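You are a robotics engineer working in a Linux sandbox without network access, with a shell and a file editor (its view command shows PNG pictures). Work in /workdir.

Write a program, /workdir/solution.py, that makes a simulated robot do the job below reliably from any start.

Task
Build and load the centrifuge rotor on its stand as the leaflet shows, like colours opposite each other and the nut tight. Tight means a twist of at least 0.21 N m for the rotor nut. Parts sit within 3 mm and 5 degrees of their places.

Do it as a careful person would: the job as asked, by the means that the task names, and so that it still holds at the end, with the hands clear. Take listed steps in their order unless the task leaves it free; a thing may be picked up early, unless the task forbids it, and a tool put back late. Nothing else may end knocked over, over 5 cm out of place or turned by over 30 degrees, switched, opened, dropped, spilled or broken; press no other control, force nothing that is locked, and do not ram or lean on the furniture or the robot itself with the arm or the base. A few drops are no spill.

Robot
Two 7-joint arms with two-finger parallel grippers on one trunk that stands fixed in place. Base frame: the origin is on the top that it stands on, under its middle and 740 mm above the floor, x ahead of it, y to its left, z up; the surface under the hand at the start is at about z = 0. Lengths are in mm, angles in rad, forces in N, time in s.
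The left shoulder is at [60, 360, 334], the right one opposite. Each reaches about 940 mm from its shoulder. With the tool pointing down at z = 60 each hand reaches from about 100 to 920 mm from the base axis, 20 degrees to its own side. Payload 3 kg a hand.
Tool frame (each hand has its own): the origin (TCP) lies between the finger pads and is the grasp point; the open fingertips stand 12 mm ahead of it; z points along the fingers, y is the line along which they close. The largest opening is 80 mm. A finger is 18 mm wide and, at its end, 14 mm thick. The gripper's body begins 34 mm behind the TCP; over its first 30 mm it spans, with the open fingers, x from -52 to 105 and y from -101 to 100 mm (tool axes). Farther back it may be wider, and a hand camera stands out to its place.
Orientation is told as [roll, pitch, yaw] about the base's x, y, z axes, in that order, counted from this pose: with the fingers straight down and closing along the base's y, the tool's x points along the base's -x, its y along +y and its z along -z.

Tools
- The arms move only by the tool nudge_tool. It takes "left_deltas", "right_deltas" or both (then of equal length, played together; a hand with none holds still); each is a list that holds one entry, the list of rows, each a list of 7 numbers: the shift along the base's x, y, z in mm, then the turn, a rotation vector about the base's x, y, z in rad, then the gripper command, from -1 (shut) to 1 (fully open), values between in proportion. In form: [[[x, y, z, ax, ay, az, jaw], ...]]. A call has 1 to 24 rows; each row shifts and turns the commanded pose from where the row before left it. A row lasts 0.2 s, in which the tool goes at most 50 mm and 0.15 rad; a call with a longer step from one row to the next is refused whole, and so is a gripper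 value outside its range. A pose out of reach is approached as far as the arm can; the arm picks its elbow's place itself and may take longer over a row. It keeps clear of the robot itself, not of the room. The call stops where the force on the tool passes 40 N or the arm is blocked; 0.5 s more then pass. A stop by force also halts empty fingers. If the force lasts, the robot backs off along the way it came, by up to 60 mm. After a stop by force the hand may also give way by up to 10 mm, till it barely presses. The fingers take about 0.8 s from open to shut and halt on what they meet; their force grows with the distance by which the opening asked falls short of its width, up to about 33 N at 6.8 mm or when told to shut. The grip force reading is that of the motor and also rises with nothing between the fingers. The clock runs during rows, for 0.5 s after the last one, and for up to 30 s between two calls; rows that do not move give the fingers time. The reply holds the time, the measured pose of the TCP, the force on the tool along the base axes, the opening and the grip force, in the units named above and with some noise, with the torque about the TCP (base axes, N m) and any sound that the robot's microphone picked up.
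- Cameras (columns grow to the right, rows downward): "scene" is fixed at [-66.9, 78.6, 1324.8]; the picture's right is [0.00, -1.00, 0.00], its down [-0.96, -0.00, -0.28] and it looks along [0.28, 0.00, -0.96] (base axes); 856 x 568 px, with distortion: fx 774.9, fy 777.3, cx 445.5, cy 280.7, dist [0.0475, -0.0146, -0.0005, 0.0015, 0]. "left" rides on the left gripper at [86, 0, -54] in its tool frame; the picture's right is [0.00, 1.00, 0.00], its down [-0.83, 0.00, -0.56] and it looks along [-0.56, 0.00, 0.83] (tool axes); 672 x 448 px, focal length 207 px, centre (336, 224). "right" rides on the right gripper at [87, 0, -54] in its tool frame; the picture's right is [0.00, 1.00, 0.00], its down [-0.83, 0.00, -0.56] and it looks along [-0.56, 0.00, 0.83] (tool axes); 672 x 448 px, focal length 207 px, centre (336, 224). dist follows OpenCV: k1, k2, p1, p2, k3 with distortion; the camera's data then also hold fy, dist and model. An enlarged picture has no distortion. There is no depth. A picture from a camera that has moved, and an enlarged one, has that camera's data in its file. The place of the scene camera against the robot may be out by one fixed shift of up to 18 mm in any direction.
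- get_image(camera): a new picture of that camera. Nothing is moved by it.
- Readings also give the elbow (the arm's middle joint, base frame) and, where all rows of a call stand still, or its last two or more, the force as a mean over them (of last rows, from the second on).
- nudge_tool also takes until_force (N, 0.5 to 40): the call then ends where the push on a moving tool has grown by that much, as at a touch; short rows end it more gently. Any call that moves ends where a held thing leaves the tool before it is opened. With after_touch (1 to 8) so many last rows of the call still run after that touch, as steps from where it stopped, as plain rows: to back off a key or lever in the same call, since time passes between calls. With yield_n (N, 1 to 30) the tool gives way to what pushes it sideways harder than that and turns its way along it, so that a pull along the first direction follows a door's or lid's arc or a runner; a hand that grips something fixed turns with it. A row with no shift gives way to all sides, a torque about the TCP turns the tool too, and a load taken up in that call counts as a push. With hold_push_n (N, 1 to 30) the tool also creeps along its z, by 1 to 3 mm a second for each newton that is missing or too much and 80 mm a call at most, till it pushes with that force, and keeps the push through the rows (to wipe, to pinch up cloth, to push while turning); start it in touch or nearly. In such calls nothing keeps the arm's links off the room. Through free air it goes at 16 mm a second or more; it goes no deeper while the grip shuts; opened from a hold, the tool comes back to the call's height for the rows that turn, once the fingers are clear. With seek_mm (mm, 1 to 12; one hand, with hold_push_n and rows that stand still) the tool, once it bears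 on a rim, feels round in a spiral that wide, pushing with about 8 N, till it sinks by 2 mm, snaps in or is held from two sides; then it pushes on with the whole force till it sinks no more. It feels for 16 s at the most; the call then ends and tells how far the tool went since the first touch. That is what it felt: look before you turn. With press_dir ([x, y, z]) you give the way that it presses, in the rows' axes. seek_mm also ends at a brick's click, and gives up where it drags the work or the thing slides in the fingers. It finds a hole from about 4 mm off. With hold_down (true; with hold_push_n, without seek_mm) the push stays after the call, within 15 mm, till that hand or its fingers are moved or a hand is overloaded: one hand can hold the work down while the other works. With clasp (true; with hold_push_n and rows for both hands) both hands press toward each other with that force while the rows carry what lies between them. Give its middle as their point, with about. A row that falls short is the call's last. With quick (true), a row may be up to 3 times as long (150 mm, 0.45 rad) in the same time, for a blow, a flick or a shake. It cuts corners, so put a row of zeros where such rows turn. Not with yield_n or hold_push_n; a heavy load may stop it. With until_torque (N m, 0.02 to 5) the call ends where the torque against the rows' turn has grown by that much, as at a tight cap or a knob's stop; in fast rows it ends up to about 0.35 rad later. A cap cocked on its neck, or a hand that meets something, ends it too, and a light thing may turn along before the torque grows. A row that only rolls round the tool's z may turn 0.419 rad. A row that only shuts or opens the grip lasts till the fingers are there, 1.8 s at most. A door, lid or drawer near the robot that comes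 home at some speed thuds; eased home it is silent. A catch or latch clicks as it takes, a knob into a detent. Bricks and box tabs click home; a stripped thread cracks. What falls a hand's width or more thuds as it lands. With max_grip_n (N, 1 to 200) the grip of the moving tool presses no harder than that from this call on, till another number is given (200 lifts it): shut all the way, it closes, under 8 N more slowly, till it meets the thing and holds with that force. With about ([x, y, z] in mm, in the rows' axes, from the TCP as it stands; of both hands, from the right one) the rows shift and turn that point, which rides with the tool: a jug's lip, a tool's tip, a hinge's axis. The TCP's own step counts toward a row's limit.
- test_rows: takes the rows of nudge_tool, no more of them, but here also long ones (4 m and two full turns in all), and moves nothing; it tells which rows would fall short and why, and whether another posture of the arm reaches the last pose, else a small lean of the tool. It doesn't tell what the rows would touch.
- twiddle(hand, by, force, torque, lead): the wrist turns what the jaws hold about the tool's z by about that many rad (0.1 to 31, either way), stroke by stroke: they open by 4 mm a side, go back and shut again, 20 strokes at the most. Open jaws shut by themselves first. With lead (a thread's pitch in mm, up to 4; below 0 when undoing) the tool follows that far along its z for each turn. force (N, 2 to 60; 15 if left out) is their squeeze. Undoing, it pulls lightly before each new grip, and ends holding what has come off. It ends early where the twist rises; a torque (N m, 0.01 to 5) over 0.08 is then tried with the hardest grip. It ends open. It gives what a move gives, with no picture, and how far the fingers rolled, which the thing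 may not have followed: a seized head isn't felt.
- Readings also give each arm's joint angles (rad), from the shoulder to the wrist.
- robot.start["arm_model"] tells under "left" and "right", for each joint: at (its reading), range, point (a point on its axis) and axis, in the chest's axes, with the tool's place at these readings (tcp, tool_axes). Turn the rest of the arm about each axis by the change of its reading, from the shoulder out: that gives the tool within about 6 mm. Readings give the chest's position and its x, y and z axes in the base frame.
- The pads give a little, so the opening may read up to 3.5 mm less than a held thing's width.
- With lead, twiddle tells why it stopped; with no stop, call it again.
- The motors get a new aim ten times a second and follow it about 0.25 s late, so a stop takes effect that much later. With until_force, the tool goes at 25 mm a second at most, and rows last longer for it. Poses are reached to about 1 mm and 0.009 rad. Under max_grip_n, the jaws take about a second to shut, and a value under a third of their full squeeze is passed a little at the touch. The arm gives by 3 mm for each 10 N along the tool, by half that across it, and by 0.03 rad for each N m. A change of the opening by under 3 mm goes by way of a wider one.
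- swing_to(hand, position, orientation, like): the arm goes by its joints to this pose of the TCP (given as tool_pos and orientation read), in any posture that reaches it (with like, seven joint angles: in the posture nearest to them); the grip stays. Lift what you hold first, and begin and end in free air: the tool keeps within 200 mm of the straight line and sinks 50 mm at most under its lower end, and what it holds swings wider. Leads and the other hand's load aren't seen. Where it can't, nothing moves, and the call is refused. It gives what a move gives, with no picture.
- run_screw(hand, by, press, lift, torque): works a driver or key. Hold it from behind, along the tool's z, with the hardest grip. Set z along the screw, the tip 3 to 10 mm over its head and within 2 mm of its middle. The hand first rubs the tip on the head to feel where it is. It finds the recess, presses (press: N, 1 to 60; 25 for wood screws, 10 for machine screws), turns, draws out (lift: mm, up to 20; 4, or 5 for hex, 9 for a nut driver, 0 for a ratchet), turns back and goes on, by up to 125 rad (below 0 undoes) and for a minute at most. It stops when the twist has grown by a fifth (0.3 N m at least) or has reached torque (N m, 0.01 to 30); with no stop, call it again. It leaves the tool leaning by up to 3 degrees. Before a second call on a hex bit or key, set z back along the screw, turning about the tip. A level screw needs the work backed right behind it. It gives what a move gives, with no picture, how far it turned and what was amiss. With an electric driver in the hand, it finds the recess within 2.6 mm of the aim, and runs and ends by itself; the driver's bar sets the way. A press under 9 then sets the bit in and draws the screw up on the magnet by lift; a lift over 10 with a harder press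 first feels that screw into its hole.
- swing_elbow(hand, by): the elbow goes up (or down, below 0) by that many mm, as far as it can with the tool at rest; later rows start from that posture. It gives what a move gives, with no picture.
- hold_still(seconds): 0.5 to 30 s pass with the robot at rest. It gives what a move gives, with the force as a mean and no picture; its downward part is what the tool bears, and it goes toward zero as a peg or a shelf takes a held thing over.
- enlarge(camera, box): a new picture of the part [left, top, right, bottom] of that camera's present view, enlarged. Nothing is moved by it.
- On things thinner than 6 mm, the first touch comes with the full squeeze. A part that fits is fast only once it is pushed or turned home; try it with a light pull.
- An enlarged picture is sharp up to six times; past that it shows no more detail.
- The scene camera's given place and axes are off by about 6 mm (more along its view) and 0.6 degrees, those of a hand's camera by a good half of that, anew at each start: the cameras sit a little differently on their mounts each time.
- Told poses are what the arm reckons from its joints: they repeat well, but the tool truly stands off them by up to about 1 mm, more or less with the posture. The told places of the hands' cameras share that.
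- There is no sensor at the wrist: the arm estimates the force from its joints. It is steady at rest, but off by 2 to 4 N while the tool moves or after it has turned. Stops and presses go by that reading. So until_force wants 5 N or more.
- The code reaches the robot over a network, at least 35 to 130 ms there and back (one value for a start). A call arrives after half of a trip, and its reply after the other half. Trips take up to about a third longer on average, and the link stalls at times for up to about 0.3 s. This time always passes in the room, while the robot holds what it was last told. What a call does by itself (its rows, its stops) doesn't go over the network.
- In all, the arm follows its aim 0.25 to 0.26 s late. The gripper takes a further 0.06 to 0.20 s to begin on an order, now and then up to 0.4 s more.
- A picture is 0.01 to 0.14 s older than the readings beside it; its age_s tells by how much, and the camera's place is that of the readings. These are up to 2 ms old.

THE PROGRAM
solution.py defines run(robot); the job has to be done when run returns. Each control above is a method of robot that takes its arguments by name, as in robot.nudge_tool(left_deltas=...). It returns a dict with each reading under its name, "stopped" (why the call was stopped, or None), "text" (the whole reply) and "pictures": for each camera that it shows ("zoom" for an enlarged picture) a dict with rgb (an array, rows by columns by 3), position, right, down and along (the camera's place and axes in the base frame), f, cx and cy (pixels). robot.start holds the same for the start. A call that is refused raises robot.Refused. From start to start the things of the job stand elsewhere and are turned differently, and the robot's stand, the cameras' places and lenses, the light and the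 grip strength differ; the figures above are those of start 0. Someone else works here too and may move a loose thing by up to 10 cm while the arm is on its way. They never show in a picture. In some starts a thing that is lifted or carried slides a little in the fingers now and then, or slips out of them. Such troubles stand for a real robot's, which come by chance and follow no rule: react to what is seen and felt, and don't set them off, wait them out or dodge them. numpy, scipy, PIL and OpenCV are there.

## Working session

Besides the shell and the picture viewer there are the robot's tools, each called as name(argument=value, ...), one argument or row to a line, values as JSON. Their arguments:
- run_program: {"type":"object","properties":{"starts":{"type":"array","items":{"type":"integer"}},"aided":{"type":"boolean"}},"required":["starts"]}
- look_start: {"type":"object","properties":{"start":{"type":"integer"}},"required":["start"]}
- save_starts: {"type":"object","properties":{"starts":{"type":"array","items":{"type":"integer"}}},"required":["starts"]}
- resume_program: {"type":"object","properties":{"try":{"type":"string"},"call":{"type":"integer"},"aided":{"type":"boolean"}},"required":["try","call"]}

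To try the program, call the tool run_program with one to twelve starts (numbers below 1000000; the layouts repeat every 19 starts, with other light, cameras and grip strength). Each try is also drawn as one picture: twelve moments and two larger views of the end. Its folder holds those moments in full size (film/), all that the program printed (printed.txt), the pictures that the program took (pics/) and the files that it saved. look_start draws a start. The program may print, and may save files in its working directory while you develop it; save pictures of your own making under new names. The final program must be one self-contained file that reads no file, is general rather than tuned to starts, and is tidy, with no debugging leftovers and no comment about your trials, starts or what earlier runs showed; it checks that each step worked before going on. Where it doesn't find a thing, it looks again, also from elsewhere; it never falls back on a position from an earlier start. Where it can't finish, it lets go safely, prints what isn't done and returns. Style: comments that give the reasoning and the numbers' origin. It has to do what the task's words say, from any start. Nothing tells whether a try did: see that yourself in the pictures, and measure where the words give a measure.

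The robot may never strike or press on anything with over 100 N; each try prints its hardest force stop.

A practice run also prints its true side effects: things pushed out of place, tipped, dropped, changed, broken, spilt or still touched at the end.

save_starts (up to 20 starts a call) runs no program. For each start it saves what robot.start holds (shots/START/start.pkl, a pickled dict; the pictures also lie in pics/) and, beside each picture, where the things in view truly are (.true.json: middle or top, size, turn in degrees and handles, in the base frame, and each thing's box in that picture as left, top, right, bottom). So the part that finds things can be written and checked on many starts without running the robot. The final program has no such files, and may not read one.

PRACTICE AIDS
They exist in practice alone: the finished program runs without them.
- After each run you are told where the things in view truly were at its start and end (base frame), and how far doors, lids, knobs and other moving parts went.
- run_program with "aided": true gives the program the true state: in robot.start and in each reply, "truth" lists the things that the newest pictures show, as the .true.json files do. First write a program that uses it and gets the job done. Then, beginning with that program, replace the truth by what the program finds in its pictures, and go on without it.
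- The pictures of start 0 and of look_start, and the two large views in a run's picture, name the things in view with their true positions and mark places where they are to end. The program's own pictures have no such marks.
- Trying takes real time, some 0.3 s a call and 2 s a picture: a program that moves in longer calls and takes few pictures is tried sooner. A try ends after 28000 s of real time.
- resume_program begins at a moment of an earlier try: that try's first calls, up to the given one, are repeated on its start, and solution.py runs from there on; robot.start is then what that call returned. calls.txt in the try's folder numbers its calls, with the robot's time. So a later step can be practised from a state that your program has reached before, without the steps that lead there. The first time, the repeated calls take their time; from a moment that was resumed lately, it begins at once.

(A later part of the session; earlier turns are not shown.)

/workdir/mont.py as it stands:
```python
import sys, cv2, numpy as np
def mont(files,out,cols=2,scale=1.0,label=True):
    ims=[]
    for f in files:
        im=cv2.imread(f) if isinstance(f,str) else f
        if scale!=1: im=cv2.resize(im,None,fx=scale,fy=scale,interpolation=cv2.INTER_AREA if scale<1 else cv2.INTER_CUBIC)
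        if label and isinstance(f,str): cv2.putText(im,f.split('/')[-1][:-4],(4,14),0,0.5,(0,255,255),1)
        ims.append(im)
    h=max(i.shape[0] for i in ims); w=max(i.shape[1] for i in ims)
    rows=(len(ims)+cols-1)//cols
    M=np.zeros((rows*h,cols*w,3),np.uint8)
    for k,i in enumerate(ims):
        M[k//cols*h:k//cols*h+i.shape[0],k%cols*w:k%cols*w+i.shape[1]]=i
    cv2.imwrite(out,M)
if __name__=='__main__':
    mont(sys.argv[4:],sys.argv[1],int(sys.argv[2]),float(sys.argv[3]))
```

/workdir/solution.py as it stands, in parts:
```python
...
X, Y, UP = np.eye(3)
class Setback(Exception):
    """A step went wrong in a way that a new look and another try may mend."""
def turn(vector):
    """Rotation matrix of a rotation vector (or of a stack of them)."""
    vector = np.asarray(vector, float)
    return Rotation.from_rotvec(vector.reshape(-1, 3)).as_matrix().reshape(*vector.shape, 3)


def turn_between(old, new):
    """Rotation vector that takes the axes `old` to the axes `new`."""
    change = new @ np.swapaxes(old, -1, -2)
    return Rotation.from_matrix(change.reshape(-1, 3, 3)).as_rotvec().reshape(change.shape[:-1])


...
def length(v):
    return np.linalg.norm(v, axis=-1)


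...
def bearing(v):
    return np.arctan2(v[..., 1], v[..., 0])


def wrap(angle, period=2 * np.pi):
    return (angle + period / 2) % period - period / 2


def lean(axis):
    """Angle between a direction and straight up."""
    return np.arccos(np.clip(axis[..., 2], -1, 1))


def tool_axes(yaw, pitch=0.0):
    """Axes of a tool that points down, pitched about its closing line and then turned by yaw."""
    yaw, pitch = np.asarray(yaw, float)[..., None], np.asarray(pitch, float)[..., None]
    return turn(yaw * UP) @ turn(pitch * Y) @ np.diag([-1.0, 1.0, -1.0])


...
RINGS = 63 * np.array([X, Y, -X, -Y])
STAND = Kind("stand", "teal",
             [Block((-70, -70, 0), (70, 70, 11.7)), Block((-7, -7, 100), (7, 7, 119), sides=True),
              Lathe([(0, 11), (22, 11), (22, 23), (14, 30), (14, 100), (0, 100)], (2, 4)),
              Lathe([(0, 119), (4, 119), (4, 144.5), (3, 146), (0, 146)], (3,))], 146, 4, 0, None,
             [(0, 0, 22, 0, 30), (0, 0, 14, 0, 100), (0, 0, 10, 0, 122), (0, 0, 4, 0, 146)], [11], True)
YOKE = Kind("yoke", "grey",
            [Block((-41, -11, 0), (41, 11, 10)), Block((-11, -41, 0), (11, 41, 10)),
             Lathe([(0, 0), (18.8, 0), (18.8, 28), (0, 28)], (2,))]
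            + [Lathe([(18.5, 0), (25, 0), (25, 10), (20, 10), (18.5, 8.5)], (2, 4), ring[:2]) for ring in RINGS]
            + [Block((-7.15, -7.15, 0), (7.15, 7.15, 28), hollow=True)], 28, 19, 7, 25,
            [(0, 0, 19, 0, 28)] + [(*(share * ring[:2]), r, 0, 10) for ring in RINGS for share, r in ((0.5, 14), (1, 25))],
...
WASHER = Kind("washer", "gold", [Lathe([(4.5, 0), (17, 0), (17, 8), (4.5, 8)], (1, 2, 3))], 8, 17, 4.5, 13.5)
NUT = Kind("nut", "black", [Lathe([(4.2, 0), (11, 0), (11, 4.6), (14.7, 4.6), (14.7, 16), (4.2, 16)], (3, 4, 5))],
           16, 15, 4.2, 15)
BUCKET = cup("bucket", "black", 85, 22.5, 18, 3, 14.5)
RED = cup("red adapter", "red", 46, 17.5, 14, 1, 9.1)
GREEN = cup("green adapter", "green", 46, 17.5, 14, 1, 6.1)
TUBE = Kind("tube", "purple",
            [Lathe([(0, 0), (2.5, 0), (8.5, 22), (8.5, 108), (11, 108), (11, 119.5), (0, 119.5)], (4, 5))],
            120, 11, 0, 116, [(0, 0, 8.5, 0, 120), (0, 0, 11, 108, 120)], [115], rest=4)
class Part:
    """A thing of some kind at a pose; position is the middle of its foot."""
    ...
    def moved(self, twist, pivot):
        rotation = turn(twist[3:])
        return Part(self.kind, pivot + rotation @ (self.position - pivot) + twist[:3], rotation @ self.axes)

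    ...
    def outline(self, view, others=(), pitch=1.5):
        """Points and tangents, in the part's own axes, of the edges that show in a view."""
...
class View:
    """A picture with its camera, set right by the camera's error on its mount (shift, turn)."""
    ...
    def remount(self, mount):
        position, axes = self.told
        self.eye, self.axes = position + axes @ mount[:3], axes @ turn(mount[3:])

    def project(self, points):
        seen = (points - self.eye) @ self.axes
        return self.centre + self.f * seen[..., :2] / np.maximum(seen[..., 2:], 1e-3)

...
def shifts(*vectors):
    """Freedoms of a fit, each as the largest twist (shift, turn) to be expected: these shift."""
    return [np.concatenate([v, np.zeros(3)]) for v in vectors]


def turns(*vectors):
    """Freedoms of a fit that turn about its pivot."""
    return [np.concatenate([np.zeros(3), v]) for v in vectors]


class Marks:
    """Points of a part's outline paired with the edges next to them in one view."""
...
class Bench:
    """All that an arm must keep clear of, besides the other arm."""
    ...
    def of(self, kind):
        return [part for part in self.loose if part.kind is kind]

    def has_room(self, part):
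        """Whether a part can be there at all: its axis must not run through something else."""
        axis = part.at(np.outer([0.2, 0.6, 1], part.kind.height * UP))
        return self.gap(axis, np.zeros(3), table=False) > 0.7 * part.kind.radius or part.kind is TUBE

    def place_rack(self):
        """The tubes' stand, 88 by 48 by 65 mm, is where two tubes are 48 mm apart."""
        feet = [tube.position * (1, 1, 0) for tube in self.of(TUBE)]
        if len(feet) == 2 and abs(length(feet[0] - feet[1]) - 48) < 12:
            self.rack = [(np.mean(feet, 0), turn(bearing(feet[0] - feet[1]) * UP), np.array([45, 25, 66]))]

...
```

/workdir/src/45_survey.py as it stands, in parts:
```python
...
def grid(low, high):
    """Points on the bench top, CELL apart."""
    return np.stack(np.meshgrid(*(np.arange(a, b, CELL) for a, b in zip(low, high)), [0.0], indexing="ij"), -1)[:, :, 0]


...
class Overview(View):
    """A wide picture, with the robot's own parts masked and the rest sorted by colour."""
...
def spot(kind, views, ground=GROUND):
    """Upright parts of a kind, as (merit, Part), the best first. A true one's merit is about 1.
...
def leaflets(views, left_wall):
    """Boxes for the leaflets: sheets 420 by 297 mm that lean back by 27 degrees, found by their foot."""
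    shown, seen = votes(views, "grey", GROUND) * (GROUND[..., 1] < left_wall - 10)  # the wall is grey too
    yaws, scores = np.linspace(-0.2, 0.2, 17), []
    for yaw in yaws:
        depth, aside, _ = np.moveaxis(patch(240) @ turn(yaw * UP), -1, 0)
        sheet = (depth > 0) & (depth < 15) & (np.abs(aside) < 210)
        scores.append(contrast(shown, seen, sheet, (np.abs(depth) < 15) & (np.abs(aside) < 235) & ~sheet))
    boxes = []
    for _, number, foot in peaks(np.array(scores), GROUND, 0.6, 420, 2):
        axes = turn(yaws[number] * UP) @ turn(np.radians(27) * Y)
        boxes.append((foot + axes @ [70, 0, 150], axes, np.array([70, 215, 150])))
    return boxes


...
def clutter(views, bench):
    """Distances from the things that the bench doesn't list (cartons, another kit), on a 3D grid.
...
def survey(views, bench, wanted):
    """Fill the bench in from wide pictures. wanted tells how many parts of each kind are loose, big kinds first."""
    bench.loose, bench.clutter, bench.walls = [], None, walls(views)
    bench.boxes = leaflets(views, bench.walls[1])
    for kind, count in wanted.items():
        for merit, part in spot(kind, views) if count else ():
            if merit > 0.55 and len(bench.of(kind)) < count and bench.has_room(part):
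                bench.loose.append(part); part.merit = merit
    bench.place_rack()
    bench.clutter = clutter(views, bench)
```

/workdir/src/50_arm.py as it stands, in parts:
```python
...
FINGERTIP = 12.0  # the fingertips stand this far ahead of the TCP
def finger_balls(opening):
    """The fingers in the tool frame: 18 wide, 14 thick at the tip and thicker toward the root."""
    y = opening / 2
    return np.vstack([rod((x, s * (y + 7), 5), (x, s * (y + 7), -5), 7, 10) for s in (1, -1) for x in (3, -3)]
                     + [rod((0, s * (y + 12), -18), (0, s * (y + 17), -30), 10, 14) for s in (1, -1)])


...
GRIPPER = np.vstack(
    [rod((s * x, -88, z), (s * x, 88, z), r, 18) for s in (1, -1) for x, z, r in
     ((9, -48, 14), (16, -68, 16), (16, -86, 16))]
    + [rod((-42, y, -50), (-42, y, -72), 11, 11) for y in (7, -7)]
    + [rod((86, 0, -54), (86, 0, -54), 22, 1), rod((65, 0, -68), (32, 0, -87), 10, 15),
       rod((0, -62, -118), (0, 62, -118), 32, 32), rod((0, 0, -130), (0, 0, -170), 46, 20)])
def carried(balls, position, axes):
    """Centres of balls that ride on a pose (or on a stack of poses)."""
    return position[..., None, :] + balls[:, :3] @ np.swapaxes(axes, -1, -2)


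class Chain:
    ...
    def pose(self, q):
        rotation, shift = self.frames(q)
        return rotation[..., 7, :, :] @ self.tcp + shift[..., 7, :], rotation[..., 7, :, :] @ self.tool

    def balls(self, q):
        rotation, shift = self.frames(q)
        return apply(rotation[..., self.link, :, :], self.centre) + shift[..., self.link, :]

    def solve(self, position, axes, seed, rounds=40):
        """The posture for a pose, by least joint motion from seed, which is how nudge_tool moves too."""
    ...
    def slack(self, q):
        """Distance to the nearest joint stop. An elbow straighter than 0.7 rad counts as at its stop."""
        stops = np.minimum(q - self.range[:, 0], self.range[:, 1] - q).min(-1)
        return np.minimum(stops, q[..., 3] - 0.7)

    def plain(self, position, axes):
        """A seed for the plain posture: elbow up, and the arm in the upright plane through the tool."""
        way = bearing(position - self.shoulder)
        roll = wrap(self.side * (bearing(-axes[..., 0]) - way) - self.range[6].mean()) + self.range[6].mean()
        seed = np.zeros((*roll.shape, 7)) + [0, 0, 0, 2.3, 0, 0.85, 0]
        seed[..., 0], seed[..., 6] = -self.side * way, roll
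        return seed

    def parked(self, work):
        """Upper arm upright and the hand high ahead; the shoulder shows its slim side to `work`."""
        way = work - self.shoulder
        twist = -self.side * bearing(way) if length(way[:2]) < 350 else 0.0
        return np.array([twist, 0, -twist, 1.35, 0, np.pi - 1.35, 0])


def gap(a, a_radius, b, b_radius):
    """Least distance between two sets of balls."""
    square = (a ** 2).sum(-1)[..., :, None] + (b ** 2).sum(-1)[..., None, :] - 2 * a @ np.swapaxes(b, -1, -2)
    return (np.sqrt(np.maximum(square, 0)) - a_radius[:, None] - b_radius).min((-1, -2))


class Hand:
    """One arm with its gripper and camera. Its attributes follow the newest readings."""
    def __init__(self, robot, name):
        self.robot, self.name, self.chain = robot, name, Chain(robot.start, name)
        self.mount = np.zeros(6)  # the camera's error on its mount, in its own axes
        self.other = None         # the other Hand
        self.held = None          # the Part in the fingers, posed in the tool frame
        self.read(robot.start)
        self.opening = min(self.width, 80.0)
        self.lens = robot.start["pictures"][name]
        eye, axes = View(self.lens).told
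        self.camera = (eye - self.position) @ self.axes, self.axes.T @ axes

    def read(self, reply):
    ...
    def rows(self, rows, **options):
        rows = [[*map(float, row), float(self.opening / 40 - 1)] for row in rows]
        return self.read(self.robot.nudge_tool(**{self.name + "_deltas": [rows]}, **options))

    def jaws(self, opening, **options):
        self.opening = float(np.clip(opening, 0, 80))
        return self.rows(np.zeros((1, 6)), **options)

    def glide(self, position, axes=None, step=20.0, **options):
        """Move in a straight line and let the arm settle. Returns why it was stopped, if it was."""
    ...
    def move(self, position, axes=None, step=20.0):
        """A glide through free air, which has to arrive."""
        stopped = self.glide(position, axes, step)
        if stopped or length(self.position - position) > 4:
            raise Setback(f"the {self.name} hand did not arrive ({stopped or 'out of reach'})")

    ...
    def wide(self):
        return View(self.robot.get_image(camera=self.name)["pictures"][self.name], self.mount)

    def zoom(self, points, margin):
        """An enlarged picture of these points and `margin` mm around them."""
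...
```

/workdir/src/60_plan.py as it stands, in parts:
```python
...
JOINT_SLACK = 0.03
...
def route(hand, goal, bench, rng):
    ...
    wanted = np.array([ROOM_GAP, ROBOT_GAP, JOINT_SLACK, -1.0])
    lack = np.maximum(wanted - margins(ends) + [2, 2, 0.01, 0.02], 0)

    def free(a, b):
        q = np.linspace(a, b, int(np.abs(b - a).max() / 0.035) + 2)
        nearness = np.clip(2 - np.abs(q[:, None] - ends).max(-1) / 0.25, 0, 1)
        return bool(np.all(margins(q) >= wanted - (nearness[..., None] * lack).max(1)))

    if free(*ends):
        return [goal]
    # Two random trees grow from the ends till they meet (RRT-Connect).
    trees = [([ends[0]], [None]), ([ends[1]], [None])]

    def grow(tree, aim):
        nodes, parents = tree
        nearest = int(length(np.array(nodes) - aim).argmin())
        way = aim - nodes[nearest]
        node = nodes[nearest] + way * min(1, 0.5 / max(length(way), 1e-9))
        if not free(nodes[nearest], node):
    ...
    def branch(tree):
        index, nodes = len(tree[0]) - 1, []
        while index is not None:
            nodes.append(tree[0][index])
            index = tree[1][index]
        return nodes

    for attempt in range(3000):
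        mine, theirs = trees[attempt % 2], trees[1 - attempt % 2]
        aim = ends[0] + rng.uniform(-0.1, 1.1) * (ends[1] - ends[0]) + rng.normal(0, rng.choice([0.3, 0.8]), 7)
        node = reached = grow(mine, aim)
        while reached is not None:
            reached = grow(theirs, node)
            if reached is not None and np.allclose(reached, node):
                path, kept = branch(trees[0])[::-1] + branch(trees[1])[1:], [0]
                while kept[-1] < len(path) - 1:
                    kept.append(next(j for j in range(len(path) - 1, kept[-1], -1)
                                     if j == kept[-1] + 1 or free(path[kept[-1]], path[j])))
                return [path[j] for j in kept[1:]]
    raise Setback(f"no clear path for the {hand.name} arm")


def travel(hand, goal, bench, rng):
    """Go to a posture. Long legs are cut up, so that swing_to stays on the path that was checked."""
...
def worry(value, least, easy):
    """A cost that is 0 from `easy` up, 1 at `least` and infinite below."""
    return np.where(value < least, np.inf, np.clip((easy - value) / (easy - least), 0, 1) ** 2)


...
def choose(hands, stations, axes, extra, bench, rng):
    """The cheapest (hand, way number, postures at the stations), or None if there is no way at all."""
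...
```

View /workdir/v/a.png

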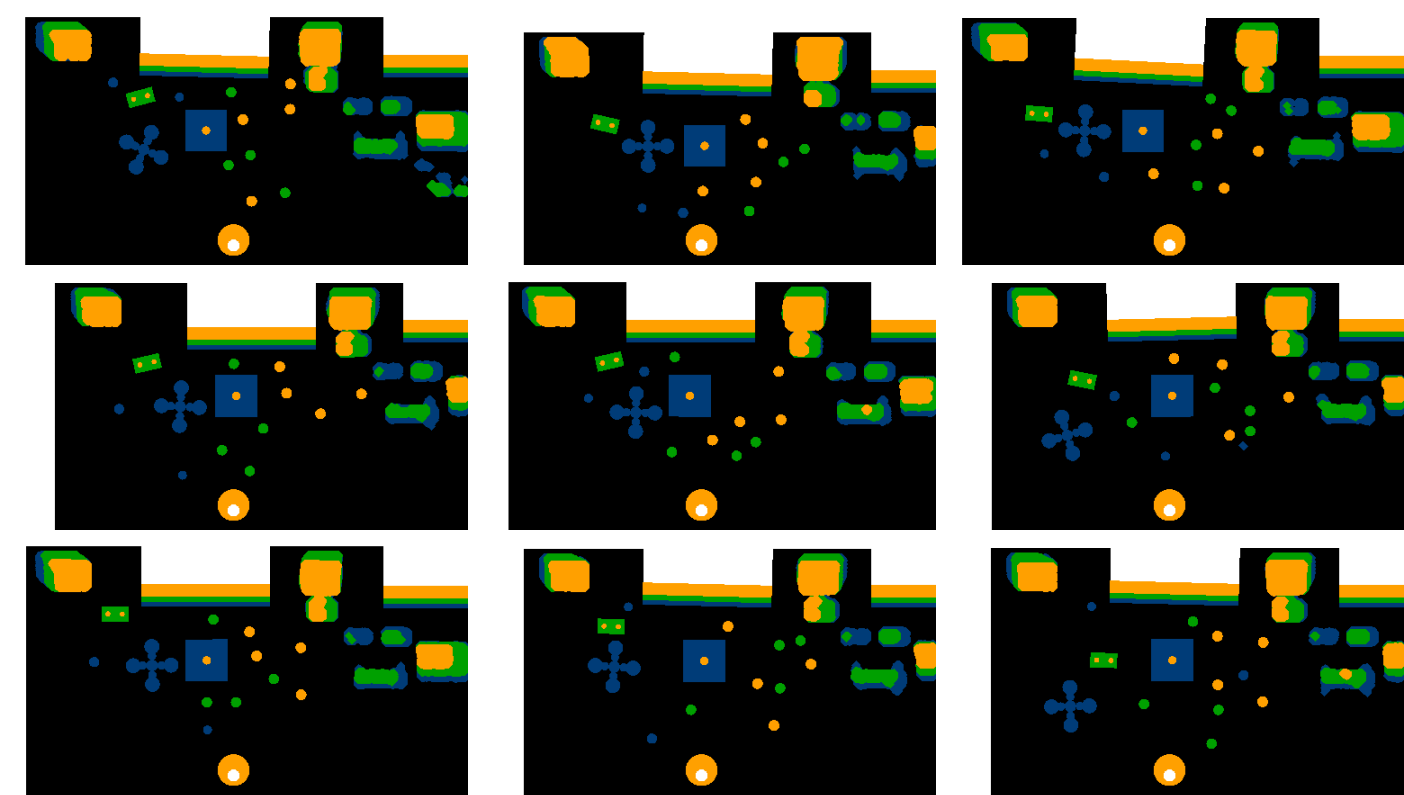

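```bash
cd /workdir; python3 - <<'E'
p='/workdir/src/45_survey.py'; s=open(p).read()
s=s.replace("np.array([70, 215, 150])","np.array([70, 220, 150])")
s=s.replace('''    bench.place_rack()
    bench.clutter = clutter(views, bench)
''','''    bench.place_rack()
    bench.clutter = clutter(views, bench)


def strangers(view, bench, middle):
    """Loose parts that a view shows near a point, where the bench lists none."""
    ground = grid(middle[:2] - 170, middle[:2] + 170)
    return [part for kind in {part.kind for part in bench.loose} for merit, part in spot(kind, [view], ground)
            if merit > 0.9 and bench.has_room(part)
            and all(length(part.position - known.position) > 15 for known in bench.of(kind))]
''')
open(p,'w').write(s)
p='/workdir/src/50_arm.py'; s=open(p).read()
s=s.replace('''        return View(self.robot.get_image(camera=self.name)["pictures"][self.name], self.mount)
''','''        arms = [np.column_stack([hand.chain.balls(hand.q), hand.chain.radius]) for hand in (self, self.other)]
        return Overview(self.robot.get_image(camera=self.name)["pictures"][self.name], self.mount,
                        np.vstack([arms[0][self.chain.link <= 5], arms[1]]))

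    def load(self):
        """The held part where it is now."""
        return Part(self.held.kind, self.position + self.axes @ self.held.position, self.axes @ self.held.axes)

    def take(self, part):
        """Note a part, posed in the base frame, as the one in the fingers."""
        self.held = Part(part.kind, (part.position - self.position) @ self.axes, self.axes.T @ part.axes)

    def pose_for(self, position, axes):
        """The tool's pose (or poses) that put the held part at this one."""
        tool = axes @ self.held.axes.T
        return position - tool @ self.held.position, tool
''')
s=s.replace('''        self.opening = min(self.width, 80.0)
''','''        self.opening = min(self.width, 80.0)  # the opening asked for
''')
s=s.replace('''        return self.read(self.robot.nudge_tool(**{self.name + "_deltas": [rows]}, **options))
''','''        return self.read(self.robot.nudge_tool(**{self.name + "_deltas": [rows]}, **options))
''')
open(p,'w').write(s)
p='/workdir/src/60_plan.py'; s=open(p).read()
s=s.replace('''    if free(*ends):
        return [goal]
''','''    def pruned(path):
        kept = [0]
        while kept[-1] < len(path) - 1:
            kept.append(next(j for j in range(len(path) - 1, kept[-1], -1)
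                             if j == kept[-1] + 1 or free(path[kept[-1]], path[j])))
        return [path[j] for j in kept[1:]]

    # Mostly it is enough to rise at both ends.
    position, axes = chain.pose(ends)
    for height in (0, 150, 220, 290, 360):
        raised, found = chain.solve(np.maximum(position, [-np.inf, -np.inf, height]), axes, ends)
        path = [ends[0], *raised, goal]
        if found.all() and all(free(a, b) for a, b in zip(path, path[1:])):
            return pruned(path)
''')
s=s.replace('''                path, kept = branch(trees[0])[::-1] + branch(trees[1])[1:], [0]
                while kept[-1] < len(path) - 1:
                    kept.append(next(j for j in range(len(path) - 1, kept[-1], -1)
                                     if j == kept[-1] + 1 or free(path[kept[-1]], path[j])))
                return [path[j] for j in kept[1:]]
''','''                return pruned(branch(trees[0])[::-1] + branch(trees[1])[1:])
''')
s=s.replace("    # Two random trees grow from the ends till they meet (RRT-Connect).","    # Else two random trees grow from the ends till they meet (RRT-Connect).")
open(p,'w').write(s)
E
cat > src/70_job.py <<'E'

# ------------------------------------------------------------------------------------------------
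# The job
# ------------------------------------------------------------------------------------------------

HOVER = 45.0     # the hand looks at a part from this far above its grip
FINGER_GAP = 8.0  # open fingers stand this far off a part
LIKE = 0.35      # a fit with less likeness is not believed: true ones have 0.5 to 0.8, false ones under 0.25

# The left hand's lookouts (x, y, yaw), 300 mm up; the right one's mirror them. The camera looks
# along the tool's -x, so yaw 0 shows the far side of the bench and a half turn the near side.
LOOKOUTS = [(420, 30, 0), (450, 330, 0), (450, 330, -3.1), (340, 60, -3.1), (235, 110, -3.1)]


class Step:
    """A line of the leaflet: a part of some kind goes onto a host.

    host is an earlier step, or None for the stand. seat is the place of the part's foot in the
    host's axes, and entry how far it slides down to get there.
    """

    def __init__(self, kind, host, seat, entry):
        self.kind, self.host, self.seat, self.entry = kind, host, np.array(seat, float), entry
        self.part = None  # the part, once it is in


def leaflet():
    yoke = Step(YOKE, None, 100 * UP, 46)
    buckets = [Step(BUCKET, yoke, ring - 63 * UP, 73) for ring in RINGS]
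    reds = [Step(RED, bucket, 51 * UP, 34) for bucket in buckets[1::2]]
    greens = [Step(GREEN, bucket, 51 * UP, 34) for bucket in buckets[::2]]
    tubes = [Step(TUBE, red, 2 * UP, 44) for red in reds]
    return [yoke, Step(WASHER, yoke, 28 * UP, 18), Step(NUT, yoke, 36 * UP, 10), *buckets, *reds, *greens, *tubes]


def hand_room(bench, kind, positions, axes, without, rise):
    """Least distance of the opened hand from other things, at each pose and on the way straight up."""
    fingers = finger_balls(2 * (kind.radius + FINGER_GAP))
    gaps = []
    for height in np.arange(0, rise + 1, 12):
        at = positions + height * UP
        gaps += [bench.gap(carried(GRIPPER, at, axes), GRIPPER[:, 3]),
                 bench.gap(carried(fingers, at, axes), fingers[:, 3], without, table=False)]
    return np.min(gaps, 0)


class Job:
    def __init__(self, robot):
        self.robot, self.rng, self.bench = robot, np.random.default_rng(0), Bench(robot.start)
        self.hands = left, right = Hand(robot, "left"), Hand(robot, "right")
        left.other, right.other = right, left
        self.steps = leaflet()
        self.doubted = []  # places where a part seemed to have turned up

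    # ---- getting about

    def reach(self, hand, position, axes):
        """Go to a pose well above the bench, in the plain posture."""
        q, found = hand.chain.solve(position, axes, hand.chain.plain(position, axes))
        if not found or hand.chain.slack(q) < JOINT_SLACK:
            raise Setback(f"a lookout is out of the {hand.name} hand's reach")
        self.go(hand, q)

    def go(self, hand, q):
        """Take one arm to a posture, with the other out of its way."""
        travel(hand.other, hand.other.chain.parked(hand.chain.pose(q)[0]), self.bench, self.rng)
        travel(hand, q, self.bench, self.rng)

    # ---- looking

    def look_around(self):
        """Wide pictures from all lookouts. Later rounds shift them, to see behind what hid a part."""
        views = []
        for hand in self.hands:
            for x, y, yaw in LOOKOUTS:
                shift = self.rng.uniform(-1, 1, 3) * (self.bench.stand is not None)
                self.reach(hand, np.array([x + 15 * shift[0], hand.chain.side * y + 50 * shift[1], 300]),
                           tool_axes(hand.chain.side * (yaw + 0.2 * (shift[2] + abs(shift[2])))))
                views.append((hand, hand.wide()))
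        if self.bench.stand is None:
            merit, stand = max(spot(STAND, [view for _, view in views]), key=lambda pair: pair[0], default=(0, None))
            if merit < 0.7:
                raise Setback("the rotor stand is not to be seen")
            self.bench.boxes[0][2][2] = 130  # only the spindle is higher than a tube
            stands = [self.calibrate(hand, stand) for hand in self.hands[::-1]]
            self.bench.stand = Part(STAND, np.mean([s.position for s in stands], 0),
                                    turn(np.mean([wrap(s.yaw, np.pi / 2) for s in stands]) * UP))
            for hand, view in views:
                view.remount(hand.mount)
        wanted = {kind: sum(step.kind is kind and step.part is None for step in self.steps)
                  for kind in (YOKE, BUCKET, TUBE, RED, GREEN, WASHER, NUT)}
        survey([view for _, view in views], self.bench, wanted)

    def calibrate(self, hand, stand):
        """Find the camera's error on its mount, together with the stand's place, which is returned.

        Turning the hand over the spindle swings the camera's error round while the stand stays put.
        """
        marks, unknown, side = [], np.zeros(9), hand.chain.side

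        def placed(values):
            return stand.moved(np.array([*values[6:8], 0, 0, 0, values[8]]), stand.position)

        def misses(values):  # the springs are the stated errors of a mount
            for mark in marks:
                mark.view.remount(values[:6])
            return np.concatenate([values[:3] / 4, values[3:6] / 0.005,
                                   *(mark.misses(placed(values), 3) for mark in marks)])

        for offset, yaw in (((0, 0, 250), -2.9), ((0, 0, 178), -2.9), ((0, 0, 178), -1.7),
                            ((0, 0, 178), -0.5), ((0, 0, 178), 0.7), ((30, 70 * side, 220), 0)):
            self.reach(hand, placed(unknown).position + offset, tool_axes(side * yaw))
            hand.rows(np.zeros((1, 6)))
            view = hand.zoom(placed(unknown).at([(70, 70, 0), (70, -70, 0), (-70, 70, 0), (-70, -70, 0), 146 * UP]), 12)
            seen, like = fit(placed(unknown), view, shifts(9 * X, 9 * Y, 7 * UP), fine=turns(*0.03 * np.eye(3)))
            if like > LIKE:
                marks.append(Marks(view, seen, seen.outline(view), 2))
                unknown = least_squares(misses, unknown, x_scale=[1, 1, 1, 0.005, 0.005, 0.005, 1, 1, 0.01]).x
                hand.mount = unknown[:6]
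        if len(marks) < 4:
            raise Setback(f"the {hand.name} camera could not be calibrated")
        return placed(unknown)

    def examine(self, hand, part, freedoms, fine=(), others=()):
        """A part as a close picture shows it, or None if it isn't there."""
        view = hand.zoom(part.balls()[:, :3], part.kind.radius + 8)
        seen, like = fit(part, view, freedoms, [p for p in others if p is not part], fine=fine)
        return seen if like > LIKE else None

    # ---- picking

    def plan_pick(self, part, upright):
        """The best way to grip a standing part: (hand, tool axes, TCP's height over the part's foot, posture)."""
        kind = part.kind
        yaws, pitches = (a.ravel() for a in np.meshgrid(np.radians(np.arange(0, 360, 15)),
                                                        np.radians([0, 12, -12, 24, -24, 36, -36])))
        axes = tool_axes(yaws, pitches)
        # A leaning finger (18 mm wide) dips one corner, which the TCP makes up for.
        holds = kind.hold + FINGERTIP * (np.cos(pitches) - 1) + 9 * np.abs(np.sin(pitches))
        grips = part.position + np.outer(holds, UP)
        extra = (4 * worry(hand_room(self.bench, kind, grips, axes, [part], HOVER), 3, 22)
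                 + (pitches != 0) * (8 if upright else 1.5) + 4 * np.abs(pitches))
        best = choose(self.hands, np.stack([grips + HOVER * UP, grips], 1), axes, extra, self.bench, self.rng)
        if best is None:
            return None
        hand, way, path = best
        return hand, axes[way], holds[way], path[0]

    def pick(self, kind, near):
        """Grip and lift a loose part of a kind. Returns the hand."""
        for part in sorted(self.bench.of(kind), key=lambda p: length(p.position - near)):
            plan = self.plan_pick(part, kind is NUT)
            if plan:
                break
        else:
            raise Setback(f"no {kind.name} is to be seen where a hand can get at it")
        hand, axes, hold, posture = plan
        hand.jaws(2 * (kind.radius + FINGER_GAP))
        self.go(hand, posture)
        hand.rows(np.zeros((1, 6)))
        news = [p for p in strangers(hand.wide(), self.bench, part.position)
                if all(length(p.position - place) > 15 for place in self.doubted)]
        self.doubted += [p.position for p in news]
        spin = turns(0.08 * UP) if kind.square else []
        seen = None if news else self.examine(hand, part, shifts(8 * X, 8 * Y) + spin)
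        if seen is None:
            raise Setback(f"things have been moved near the {kind.name}")
        grip = seen.position + hold * UP
        hand.move(grip + (hold_clear := 0.6 * HOVER) * UP, axes)
        stopped = hand.glide(grip, axes, step=8, until_force=8)
        if stopped and length(hand.position - grip) > 2.5:
            raise Setback(f"the fingers met something beside the {kind.name}")
        hand.jaws(0)
        hand.rows(np.zeros((1, 6)))
        if not -4.5 < hand.width - 2 * kind.radius < 1.5:
            raise Setback(f"the fingers did not close on the {kind.name}")
        gripped = self.examine(hand, seen, shifts(3 * X, 3 * Y), fine=spin)
        hand.take(gripped or seen)
        self.bench.loose.remove(part)
        hand.move(hand.position + (75 if kind is TUBE else HOVER) * UP, step=12)
        return hand

    # ---- placing

    def host(self, step):
        return step.host.part if step.host else self.bench.stand

    def plan_put(self, hand, spot_at, yaws, rise, without):
        """The held part's axes and the arm's posture `rise` above a place, for the best of these yaws."""
        upright = turn(np.outer(yaws, UP))
        positions, axes = hand.pose_for(spot_at, upright)
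        extra = 4 * worry(hand_room(self.bench, hand.held.kind, positions, axes, without, rise), 2, 15)
        best = choose([hand], np.stack([positions + rise * UP, positions], 1), axes, extra, self.bench, self.rng)
        if best is None:
            raise Setback(f"the {hand.name} hand cannot put the {hand.held.kind.name} there")
        return upright[best[1]], best[2][0]

    def check_grip(self, hand):
        """Follow the held part if it has slid or swung between the pads."""
        x, _, z = hand.axes.T
        load = hand.load()
        seen = self.examine(hand, load, shifts(3 * x, 4 * UP) + turns(0.1 * hand.axes[:, 1]),
                            fine=shifts(1 * hand.axes[:, 1]) + (turns(0.03 * UP) if load.kind.square else []))
        if seen is None:
            raise Setback(f"the {load.kind.name} is not in the fingers as it was")
        if length(seen.top - load.top) > 1.5 or length(turn_between(load.axes, seen.axes)) > 0.04:
            hand.take(seen)

    def insert(self, hand, step):
        kind, host = step.kind, self.host(step)
        yaws = host.yaw + np.arange(4) * np.pi / 2 if kind.square else np.radians(np.arange(0, 360, 15))
        rise = step.entry + 18
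        axes, posture = self.plan_put(hand, host.at(step.seat), yaws, rise, [host])
        self.go(hand, posture)
        hand.rows(np.zeros((1, 6)))
        self.check_grip(hand)
        others = [self.bench.stand, *self.bench.fitted, hand.load()]
        seen = self.examine(hand, host, shifts(4 * X, 4 * Y), turns(0.03 * UP) if host.kind.square else [],
                            [p for p in others if p is not host])
        if seen is None:
            raise Setback(f"the {host.kind.name} is not in its place")
        seat, axes = seen.at(step.seat), turn((seen.yaw - host.yaw) * UP) @ axes
        position, tool = hand.pose_for(seat, axes)
        hand.move(position + (step.entry + 8) * UP, tool)
        hand.glide(position + (step.entry + 3) * UP, tool)
        hand.glide(position - 0.7 * UP, tool, step=2.5 if step.entry < 20 else 4, until_force=10)
        return Part(kind, seat, axes)

    def let_go(self, hand):
        kind, hand.held = hand.held.kind, None
        hand.jaws(2 * (kind.radius + FINGER_GAP))
        hand.move(hand.position + 30 * UP, step=12)

    def do(self, step):
        kind = step.kind
        hand = self.pick(kind, self.host(step).at(step.seat))
        goal = self.insert(hand, step)
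        if kind is NUT:
            for _ in range(3):
                reply = hand.read(self.robot.twiddle(hand=hand.name, by=31, force=15, torque=0.3, lead=1.25))
                print(reply["text"])
                if reply["stopped"]:
                    break
        self.let_go(hand)
        if kind.square:
            goal = Part(kind, goal.position, turn(wrap(goal.yaw, np.pi / 2) * UP))
        seen = self.examine(hand, goal, shifts(3 * X, 3 * Y, 6 * UP), others=[self.bench.stand, *self.bench.fitted])
        step.part = goal
        self.bench.fitted.append(goal)


def run(robot):
    job = Job(robot)
    for hand in job.hands:
        hand.move(hand.position + max(330 - hand.position[2], 5) * UP, step=40)
    job.look_around()
    for step in job.steps:
        for attempt in range(2):
            try:
                job.do(step)
                break
            except Setback as setback:
                print("SETBACK", setback)
                if any(h.held for h in job.hands) or attempt:
                    return
                job.look_around()
E
cat > dev/90_debug.py <<'E'


# ---------------- debugging layer (practice only) ----------------
import pickle as _pk, time as _tm, os as _os
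_LOG=open('log.txt','a'); _ST={'n':0,'truth':{},'t':0}
def _p(*a):
    print('[%.0f]'%_ST['t'],*[np.round(x,2).tolist() if isinstance(x,np.ndarray) else round(float(x),2) if isinstance(x,(float,np.floating)) else x for x in a],file=_LOG,flush=True)
_fit=fit
def fit(part,view,freedoms,others=(),pivot=None,fine=(),**k):
    r,l=_fit(part,view,freedoms,others,pivot,fine,**k)
    _ST['n']+=1; im=view.rgb[...,::-1].copy()
    for P,c in((part,(255,128,0)),(r,(0,255,255))):
        for u in view.project(P.at(P.outline(view,others)[0])): cv2.circle(im,(int(round(u[0])),int(round(u[1]))),0 if c[0] else 1,c,-1)
    cv2.putText(im,'%d %s %.2f'%(_ST['n'],part.kind.name,l),(6,20),0,.7,(0,255,0),2); cv2.imwrite('fit%03d.jpg'%_ST['n'],im)
    if part.kind is not STAND or len(fine)!=3: _p('  fit',_ST['n'],part.kind.name,l,'top',r.top,'d',r.top-part.top,'turn',np.degrees(turn_between(part.axes,r.axes)))
    return r,l
_read=Hand.read
def _rd(self,reply):
    _ST['t']=reply.get('time',0)
    r=_read(self,reply)
    if reply.get('stopped') or 'sound' in str(reply.get('text','')).lower(): _p('  STOP',self.name,reply.get('stopped'),self.position,'F',self.force,'w',self.width,[l for l in reply['text'].split('\n') if 'sound' in l.lower() or 'hear' in l.lower()])
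    return r
Hand.read=_rd
_glide=Hand.glide
def _gl(self,position,axes=None,step=20.0,**o):
    r=_glide(self,position,axes,step,**o)
    _p('  glide',self.name,'at',self.position,'miss',self.position-position,'rot',0 if axes is None else np.degrees(turn_between(axes,self.axes)),'F',self.force,'w',self.width)
    return r
Hand.glide=_gl
def _wrapm(cls,name,after=None):
    f=getattr(cls,name)
    def g(self,*a,**k):
        t=_tm.process_time(); r=f(self,*a,**k)
        _p(name,*(after(self,r,*a) if after else ()),'cpu',_tm.process_time()-t); return r
    setattr(cls,name,g)
_wrapm(Job,'look_around',lambda s,r:[[(p.kind.name[:5],*p.position[:2].round().astype(int).tolist()) for p in s.bench.loose],'stand',s.bench.stand.position])
_wrapm(Job,'plan_pick',lambda s,r,part,*a:[part.kind.name,part.position]+([r[0].name,'yaw',np.degrees(bearing(r[1][:,1])-np.pi/2),'lean',np.degrees(lean(-r[1][:,2])),r[3]] if r else ['NONE']))
_wrapm(Job,'plan_put',lambda s,r,hand,*a:['held',hand.held.position,r[1]])
_route=route
def route(hand,goal,bench,rng):
    t=_tm.process_time(); r=_route(hand,goal,bench,rng)
    if len(r)>3 or _tm.process_time()-t>2: _p('  route',hand.name,len(r),'cpu',_tm.process_time()-t)
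    return r
_run=run
def run(robot):
    import builtins
    pr=builtins.print
    def both(*a,**k):
        if 'file' not in k: _p('PRINT',*a)
        pr(*a,**k)
    globals()['print']=both
    _run(robot)
E
cat > build.sh <<'E'
#!/bin/sh
cd /workdir; if [ "$1" = final ]; then cat src/*.py > solution.py; else cat src/*.py dev/90_debug.py $2 > solution.py; fi; python3 -m py_compile solution.py
E
chmod +x build.sh; ./build.sh
```

```text
(no output)
```

run_program(
  starts=[19],
  aided=true,
)

```text
start 19: the program ran to its end; ended at 278 s after 179 calls; force stops 0; side effects: cr washer is still touched; picture: runs/015_start19/film.png
truly, at the start (base frame, mm): rotor yoke middle [301.0, 298.0, 14.0], turned -114.0 degrees; clamp washer middle [525.0, 400.0, 4.0], turned -90.0 degrees; rotor bucket middle [402.0, -32.0, 43.0], turned -156.0 degrees; tube adapter middle [284.0, -57.0, 23.0], turned 170.0 degrees; rotor bucket middle [436.0, -189.0, 43.0], turned 171.0 degrees; tube adapter middle [158.0, -174.0, 23.0], turned -143.0 degrees; rotor bucket middle [520.0, -190.0, 43.0], turned -103.0 degrees; tube adapter middle [492.0, 7.0, 23.0], turned -15.0 degrees; rotor bucket middle [129.0, -62.0, 43.0], turned -133.0 degrees; tube adapter middle [250.0, 15.0, 23.0], turned 54.0 degrees; purple-capped tube middle [482.0, 286.0, 64.0], turned -74.0 degrees; purple-capped tube middle [468.0, 332.0, 64.0], turned -74.0 degrees; rotor nut middle [476.0, 180.0, 8.0], turned 93.0 degrees; tube stand middle [475.0, 309.0, 33.0], turned -74.0 degrees; leaflet middle [638.0, 100.0, 133.0], turned -92.0 degrees; carton of wipes middle [645.0, -290.0, 38.0], turned -90.0 degrees
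truly, at the end (base frame, mm): rotor yoke middle [365.0, 90.0, 114.0], turned -90.0 degrees; clamp washer middle [368.0, 89.0, 167.0], turned -35.0 degrees; rotor bucket middle [402.0, -32.0, 43.0], turned -156.0 degrees; tube adapter middle [284.0, -57.0, 23.0], turned 170.0 degrees; rotor bucket middle [436.0, -189.0, 43.0], turned 171.0 degrees; tube adapter middle [158.0, -174.0, 23.0], turned -143.0 degrees; rotor bucket middle [520.0, -190.0, 43.0], turned -103.0 degrees; tube adapter middle [492.0, 7.0, 23.0], turned -15.0 degrees; rotor bucket middle [129.0, -62.0, 43.0], turned -133.0 degrees; tube adapter middle [250.0, 15.0, 23.0], turned 54.0 degrees; purple-capped tube middle [482.0, 286.0, 64.0], turned -74.0 degrees; purple-capped tube middle [468.0, 332.0, 64.0], turned -74.0 degrees; rotor nut middle [476.0, 180.0, 8.0], turned 93.0 degrees; rotor stand middle [365.0, 90.0, 73.0], turned -90.0 degrees; leaflet middle [638.0, 100.0, 133.0], turned -92.0 degrees; tube stand middle [475.0, 309.0, 33.0], turned -74.0 degrees
SETBACK things have been moved near the yoke
SETBACK the washer is not in the fingers as it was
```

```bash
cd /workdir; cat runs/015_start19/log.txt | cut -c1-260; cd runs/015_start19; ls fit*; python3 ../../mont.py ../../v/a.png 3 0.7 $(ls fit*.jpg | tail -9)
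```

```text
[1]   glide left at [468.4, 259.0, 330.1] miss [-0.3, 0.0, 0.1] rot 0 F [0.4, -0.2, -1.7] w 79.9
[2]   glide right at [639.7, -121.8, 330.4] miss [0.0, 0.0, 0.4] rot 0 F [-0.5, -1.0, -0.4] w 79.9
[120] look_around [('yoke', 302, 298), ('bucke', 437, -188), ('bucke', 129, -60), ('bucke', 403, -32), ('bucke', 521, -189), ('tube', 469, 333), ('tube', 482, 287), ('red a', 284, -57), ('red a', 493, 8), ('green', 158, -173), ('green', 251, 16), ('washe', 525
[120] plan_pick yoke [301.77, 298.19, 0.0] right yaw 75.0 lean 0.0 [1.22, 0.81, 0.0, 1.56, 0.0, 0.78, -0.09] cpu 0.36
[146] PRINT SETBACK things have been moved near the yoke
[201] look_around [('yoke', 302, 298), ('bucke', 129, -60), ('bucke', 403, -32), ('bucke', 436, -188), ('bucke', 521, -190), ('tube', 469, 333), ('tube', 482, 287), ('red a', 284, -56), ('red a', 493, 8), ('green', 251, 16), ('green', 158, -173), ('washe', 525
[201] plan_pick yoke [301.77, 298.19, 0.0] right yaw 75.0 lean 0.0 [1.22, 0.81, 0.0, 1.56, 0.0, 0.78, -0.09] cpu 0.33
[224]   fit 13 yoke 0.69 top [301.87, 297.4, 28.0] d [0.09, -0.79, -0.0] turn [0.0, 0.0, 0.11]
[229]   glide right at [302.2, 297.8, 51.9] miss [0.33, 0.4, -0.1] rot [0.02, -0.36, -0.0] F [-0.6, -0.2, 6.8] w 54.0
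[231]   glide right at [301.7, 297.2, 25.7] miss [-0.17, -0.2, 0.7] rot [-0.11, 0.27, -0.0] F [2.9, 1.5, -1.7] w 54.0
[233]   fit 14 yoke 0.61 top [302.3, 297.43, 28.0] d [0.44, 0.03, 0.0] turn [0.0, 0.0, -0.25]
[235]   glide right at [301.7, 297.0, 69.9] miss [0.0, -0.1, -0.9] rot 0 F [1.1, 0.3, -6.7] w 37.1
[235] plan_put held [-0.55, -0.55, 25.8] [0.97, 0.19, -0.0, 2.23, -0.0, 0.73, -0.75] cpu 0.02
[240]   fit 15 yoke 0.51 top [365.81, 90.66, 191.57] d [-0.1, 0.22, -0.64] turn [-0.04, -0.01, -0.02]
[240]   fit 16 stand 0.56 top [366.09, 90.0, 146.0] d [0.23, -0.58, 0.0] turn [0.0, 0.0, -0.19]
[242]   glide right at [365.9, 89.3, 179.5] miss [0.23, -0.15, -0.3] rot [0.07, -0.1, 0.08] F [0.8, 0.5, -1.1] w 37.1
[243]   glide right at [365.9, 89.5, 174.4] miss [0.23, 0.05, -0.4] rot [0.07, -0.1, 0.08] F [0.3, 0.8, -1.3] w 37.1
[247]   glide right at [365.8, 89.8, 125.9] miss [0.13, 0.35, 0.8] rot [-0.12, 0.39, 0.07] F [1.9, -2.2, -0.9] w 37.1
[249]   glide right at [365.5, 89.5, 155.1] miss [-0.3, -0.4, -0.8] rot 0 F [2.1, -0.1, -2.5] w 54.0
[249]   fit 17 yoke 0.61 top [366.28, 90.32, 127.31] d [0.19, 0.32, -0.69] turn [0.0, 0.0, 0.0]
[249] plan_pick washer [525.26, 401.39, 0.0] left yaw -90.0 lean 0.0 [-0.09, 0.34, -0.0, 2.49, 0.0, 0.31, -1.66] cpu 0.11
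[263]   fit 18 washer 0.66 top [525.18, 401.56, 8.0] d [-0.08, 0.18, 0.0] turn [0.0, 0.0, 0.0]
[265]   glide left at [525.4, 402.0, 39.9] miss [0.22, 0.44, -0.6] rot [-0.11, 0.0, -0.01] F [-1.4, 0.2, 1.1] w 50.0
[267]   glide left at [524.6, 401.1, 13.7] miss [-0.58, -0.46, 0.2] rot [0.4, 0.11, -0.01] F [-0.2, -1.4, -0.6] w 50.0
[269]   fit 19 washer 0.52 top [524.55, 401.72, 8.0] d [-0.62, 0.16, 0.0] turn [0.0, 0.0, 0.0]
[271]   glide left at [524.7, 401.7, 59.4] miss [0.1, 0.5, 0.5] rot 0 F [-0.4, -0.4, -1.8] w 32.4
[271] plan_put held [0.42, -0.02, 13.9] [0.72, -0.13, -0.0, 2.68, 0.0, 0.6, -0.07] cpu 0.05
[278]   fit 20 washer 0.33 top [365.06, 91.74, 173.66] d [-1.42, 1.9, 1.86] turn [2.7, 2.68, -0.02]
[278] PRINT SETBACK the washer is not in the fingers as it was
fit001.jpg
fit002.jpg
fit003.jpg
fit004.jpg
fit005.jpg
fit006.jpg
fit007.jpg
fit008.jpg
fit009.jpg
fit010.jpg
fit011.jpg
fit012.jpg
fit013.jpg
fit014.jpg
fit015.jpg
fit016.jpg
fit017.jpg
fit018.jpg
fit019.jpg
fit020.jpg
```

View /workdir/v/a.png

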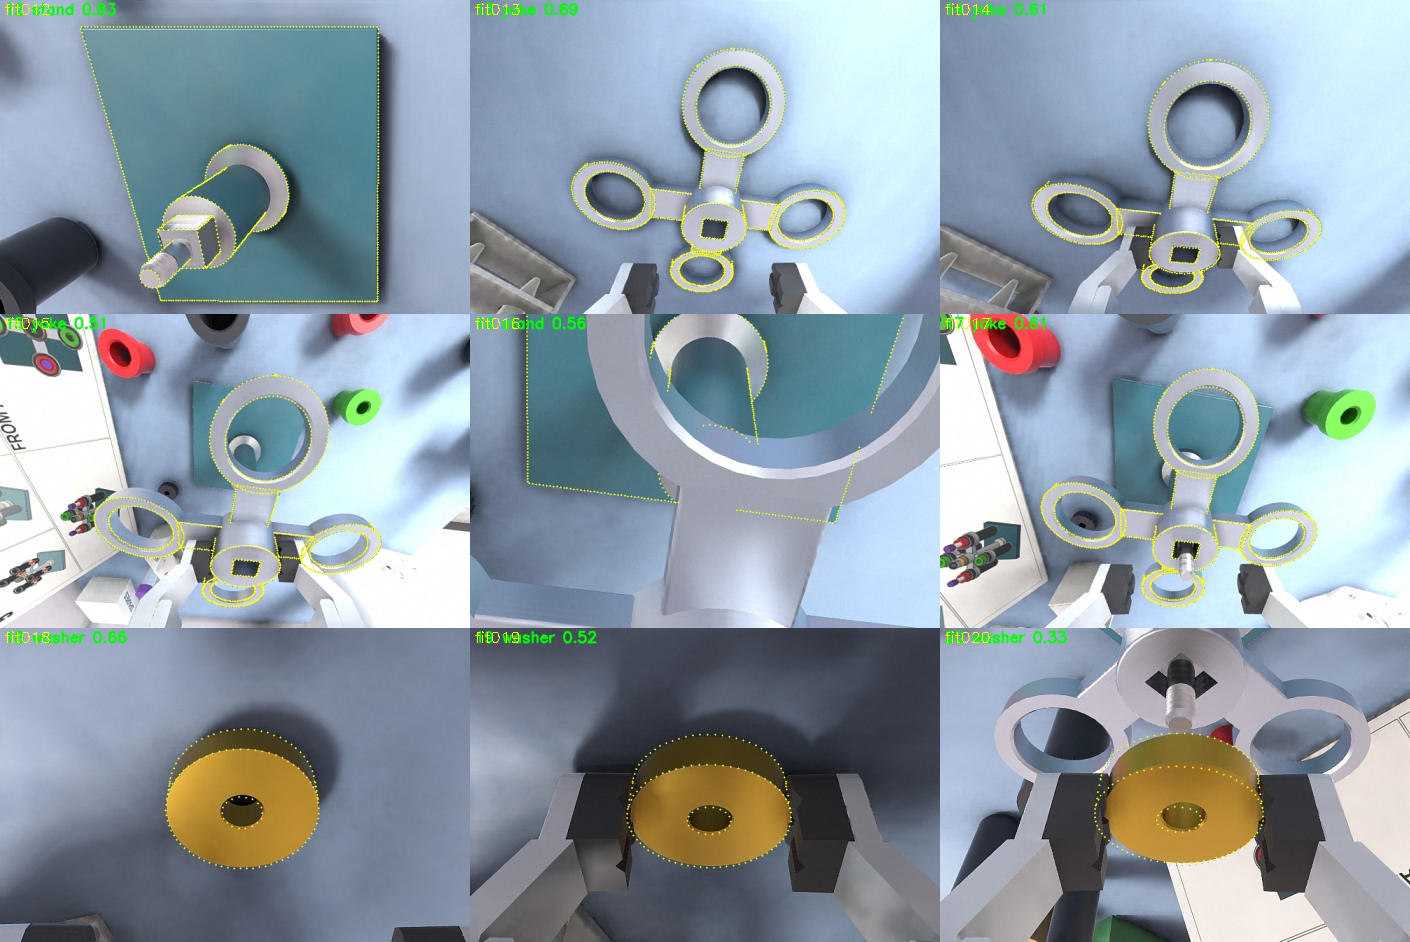

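```bash
cd /workdir/runs/015_start19; ls pics | tail -12; grep -n "get_image\|enlarge" calls.txt | tail -14 | cut -c1-150; python3 - <<'E'
import sys,glob; sys.path.insert(0,'/workdir')
from mont import *
f=sorted(glob.glob('pics/*zoom*.png'))[-2:]
mont([cv2.imread(x)[100:400,110:570] for x in f],'/workdir/v/a.png',2,1.5)
E
```

```text
179_zoom.json
179_zoom.png
186_zoom.json
186_zoom.png
196_left.json
196_left.png
197_zoom.json
197_zoom.png
202_zoom.json
202_zoom.png
209_zoom.json
209_zoom.png
122:122 187.8 s get_image
126:126 195.2 s get_image
129:129 198.3 s get_image
132:132 201.0 s get_image
139:139 224.1 s get_image
140:140 227.7 s enlarge
145:145 233.4 s enlarge
151:151 240.5 s enlarge
152:152 241.1 s enlarge
158:158 249.5 s enlarge
167:167 263.2 s get_image
168:168 263.9 s enlarge
173:173 269.2 s enlarge
179:179 277.7 s enlarge
```

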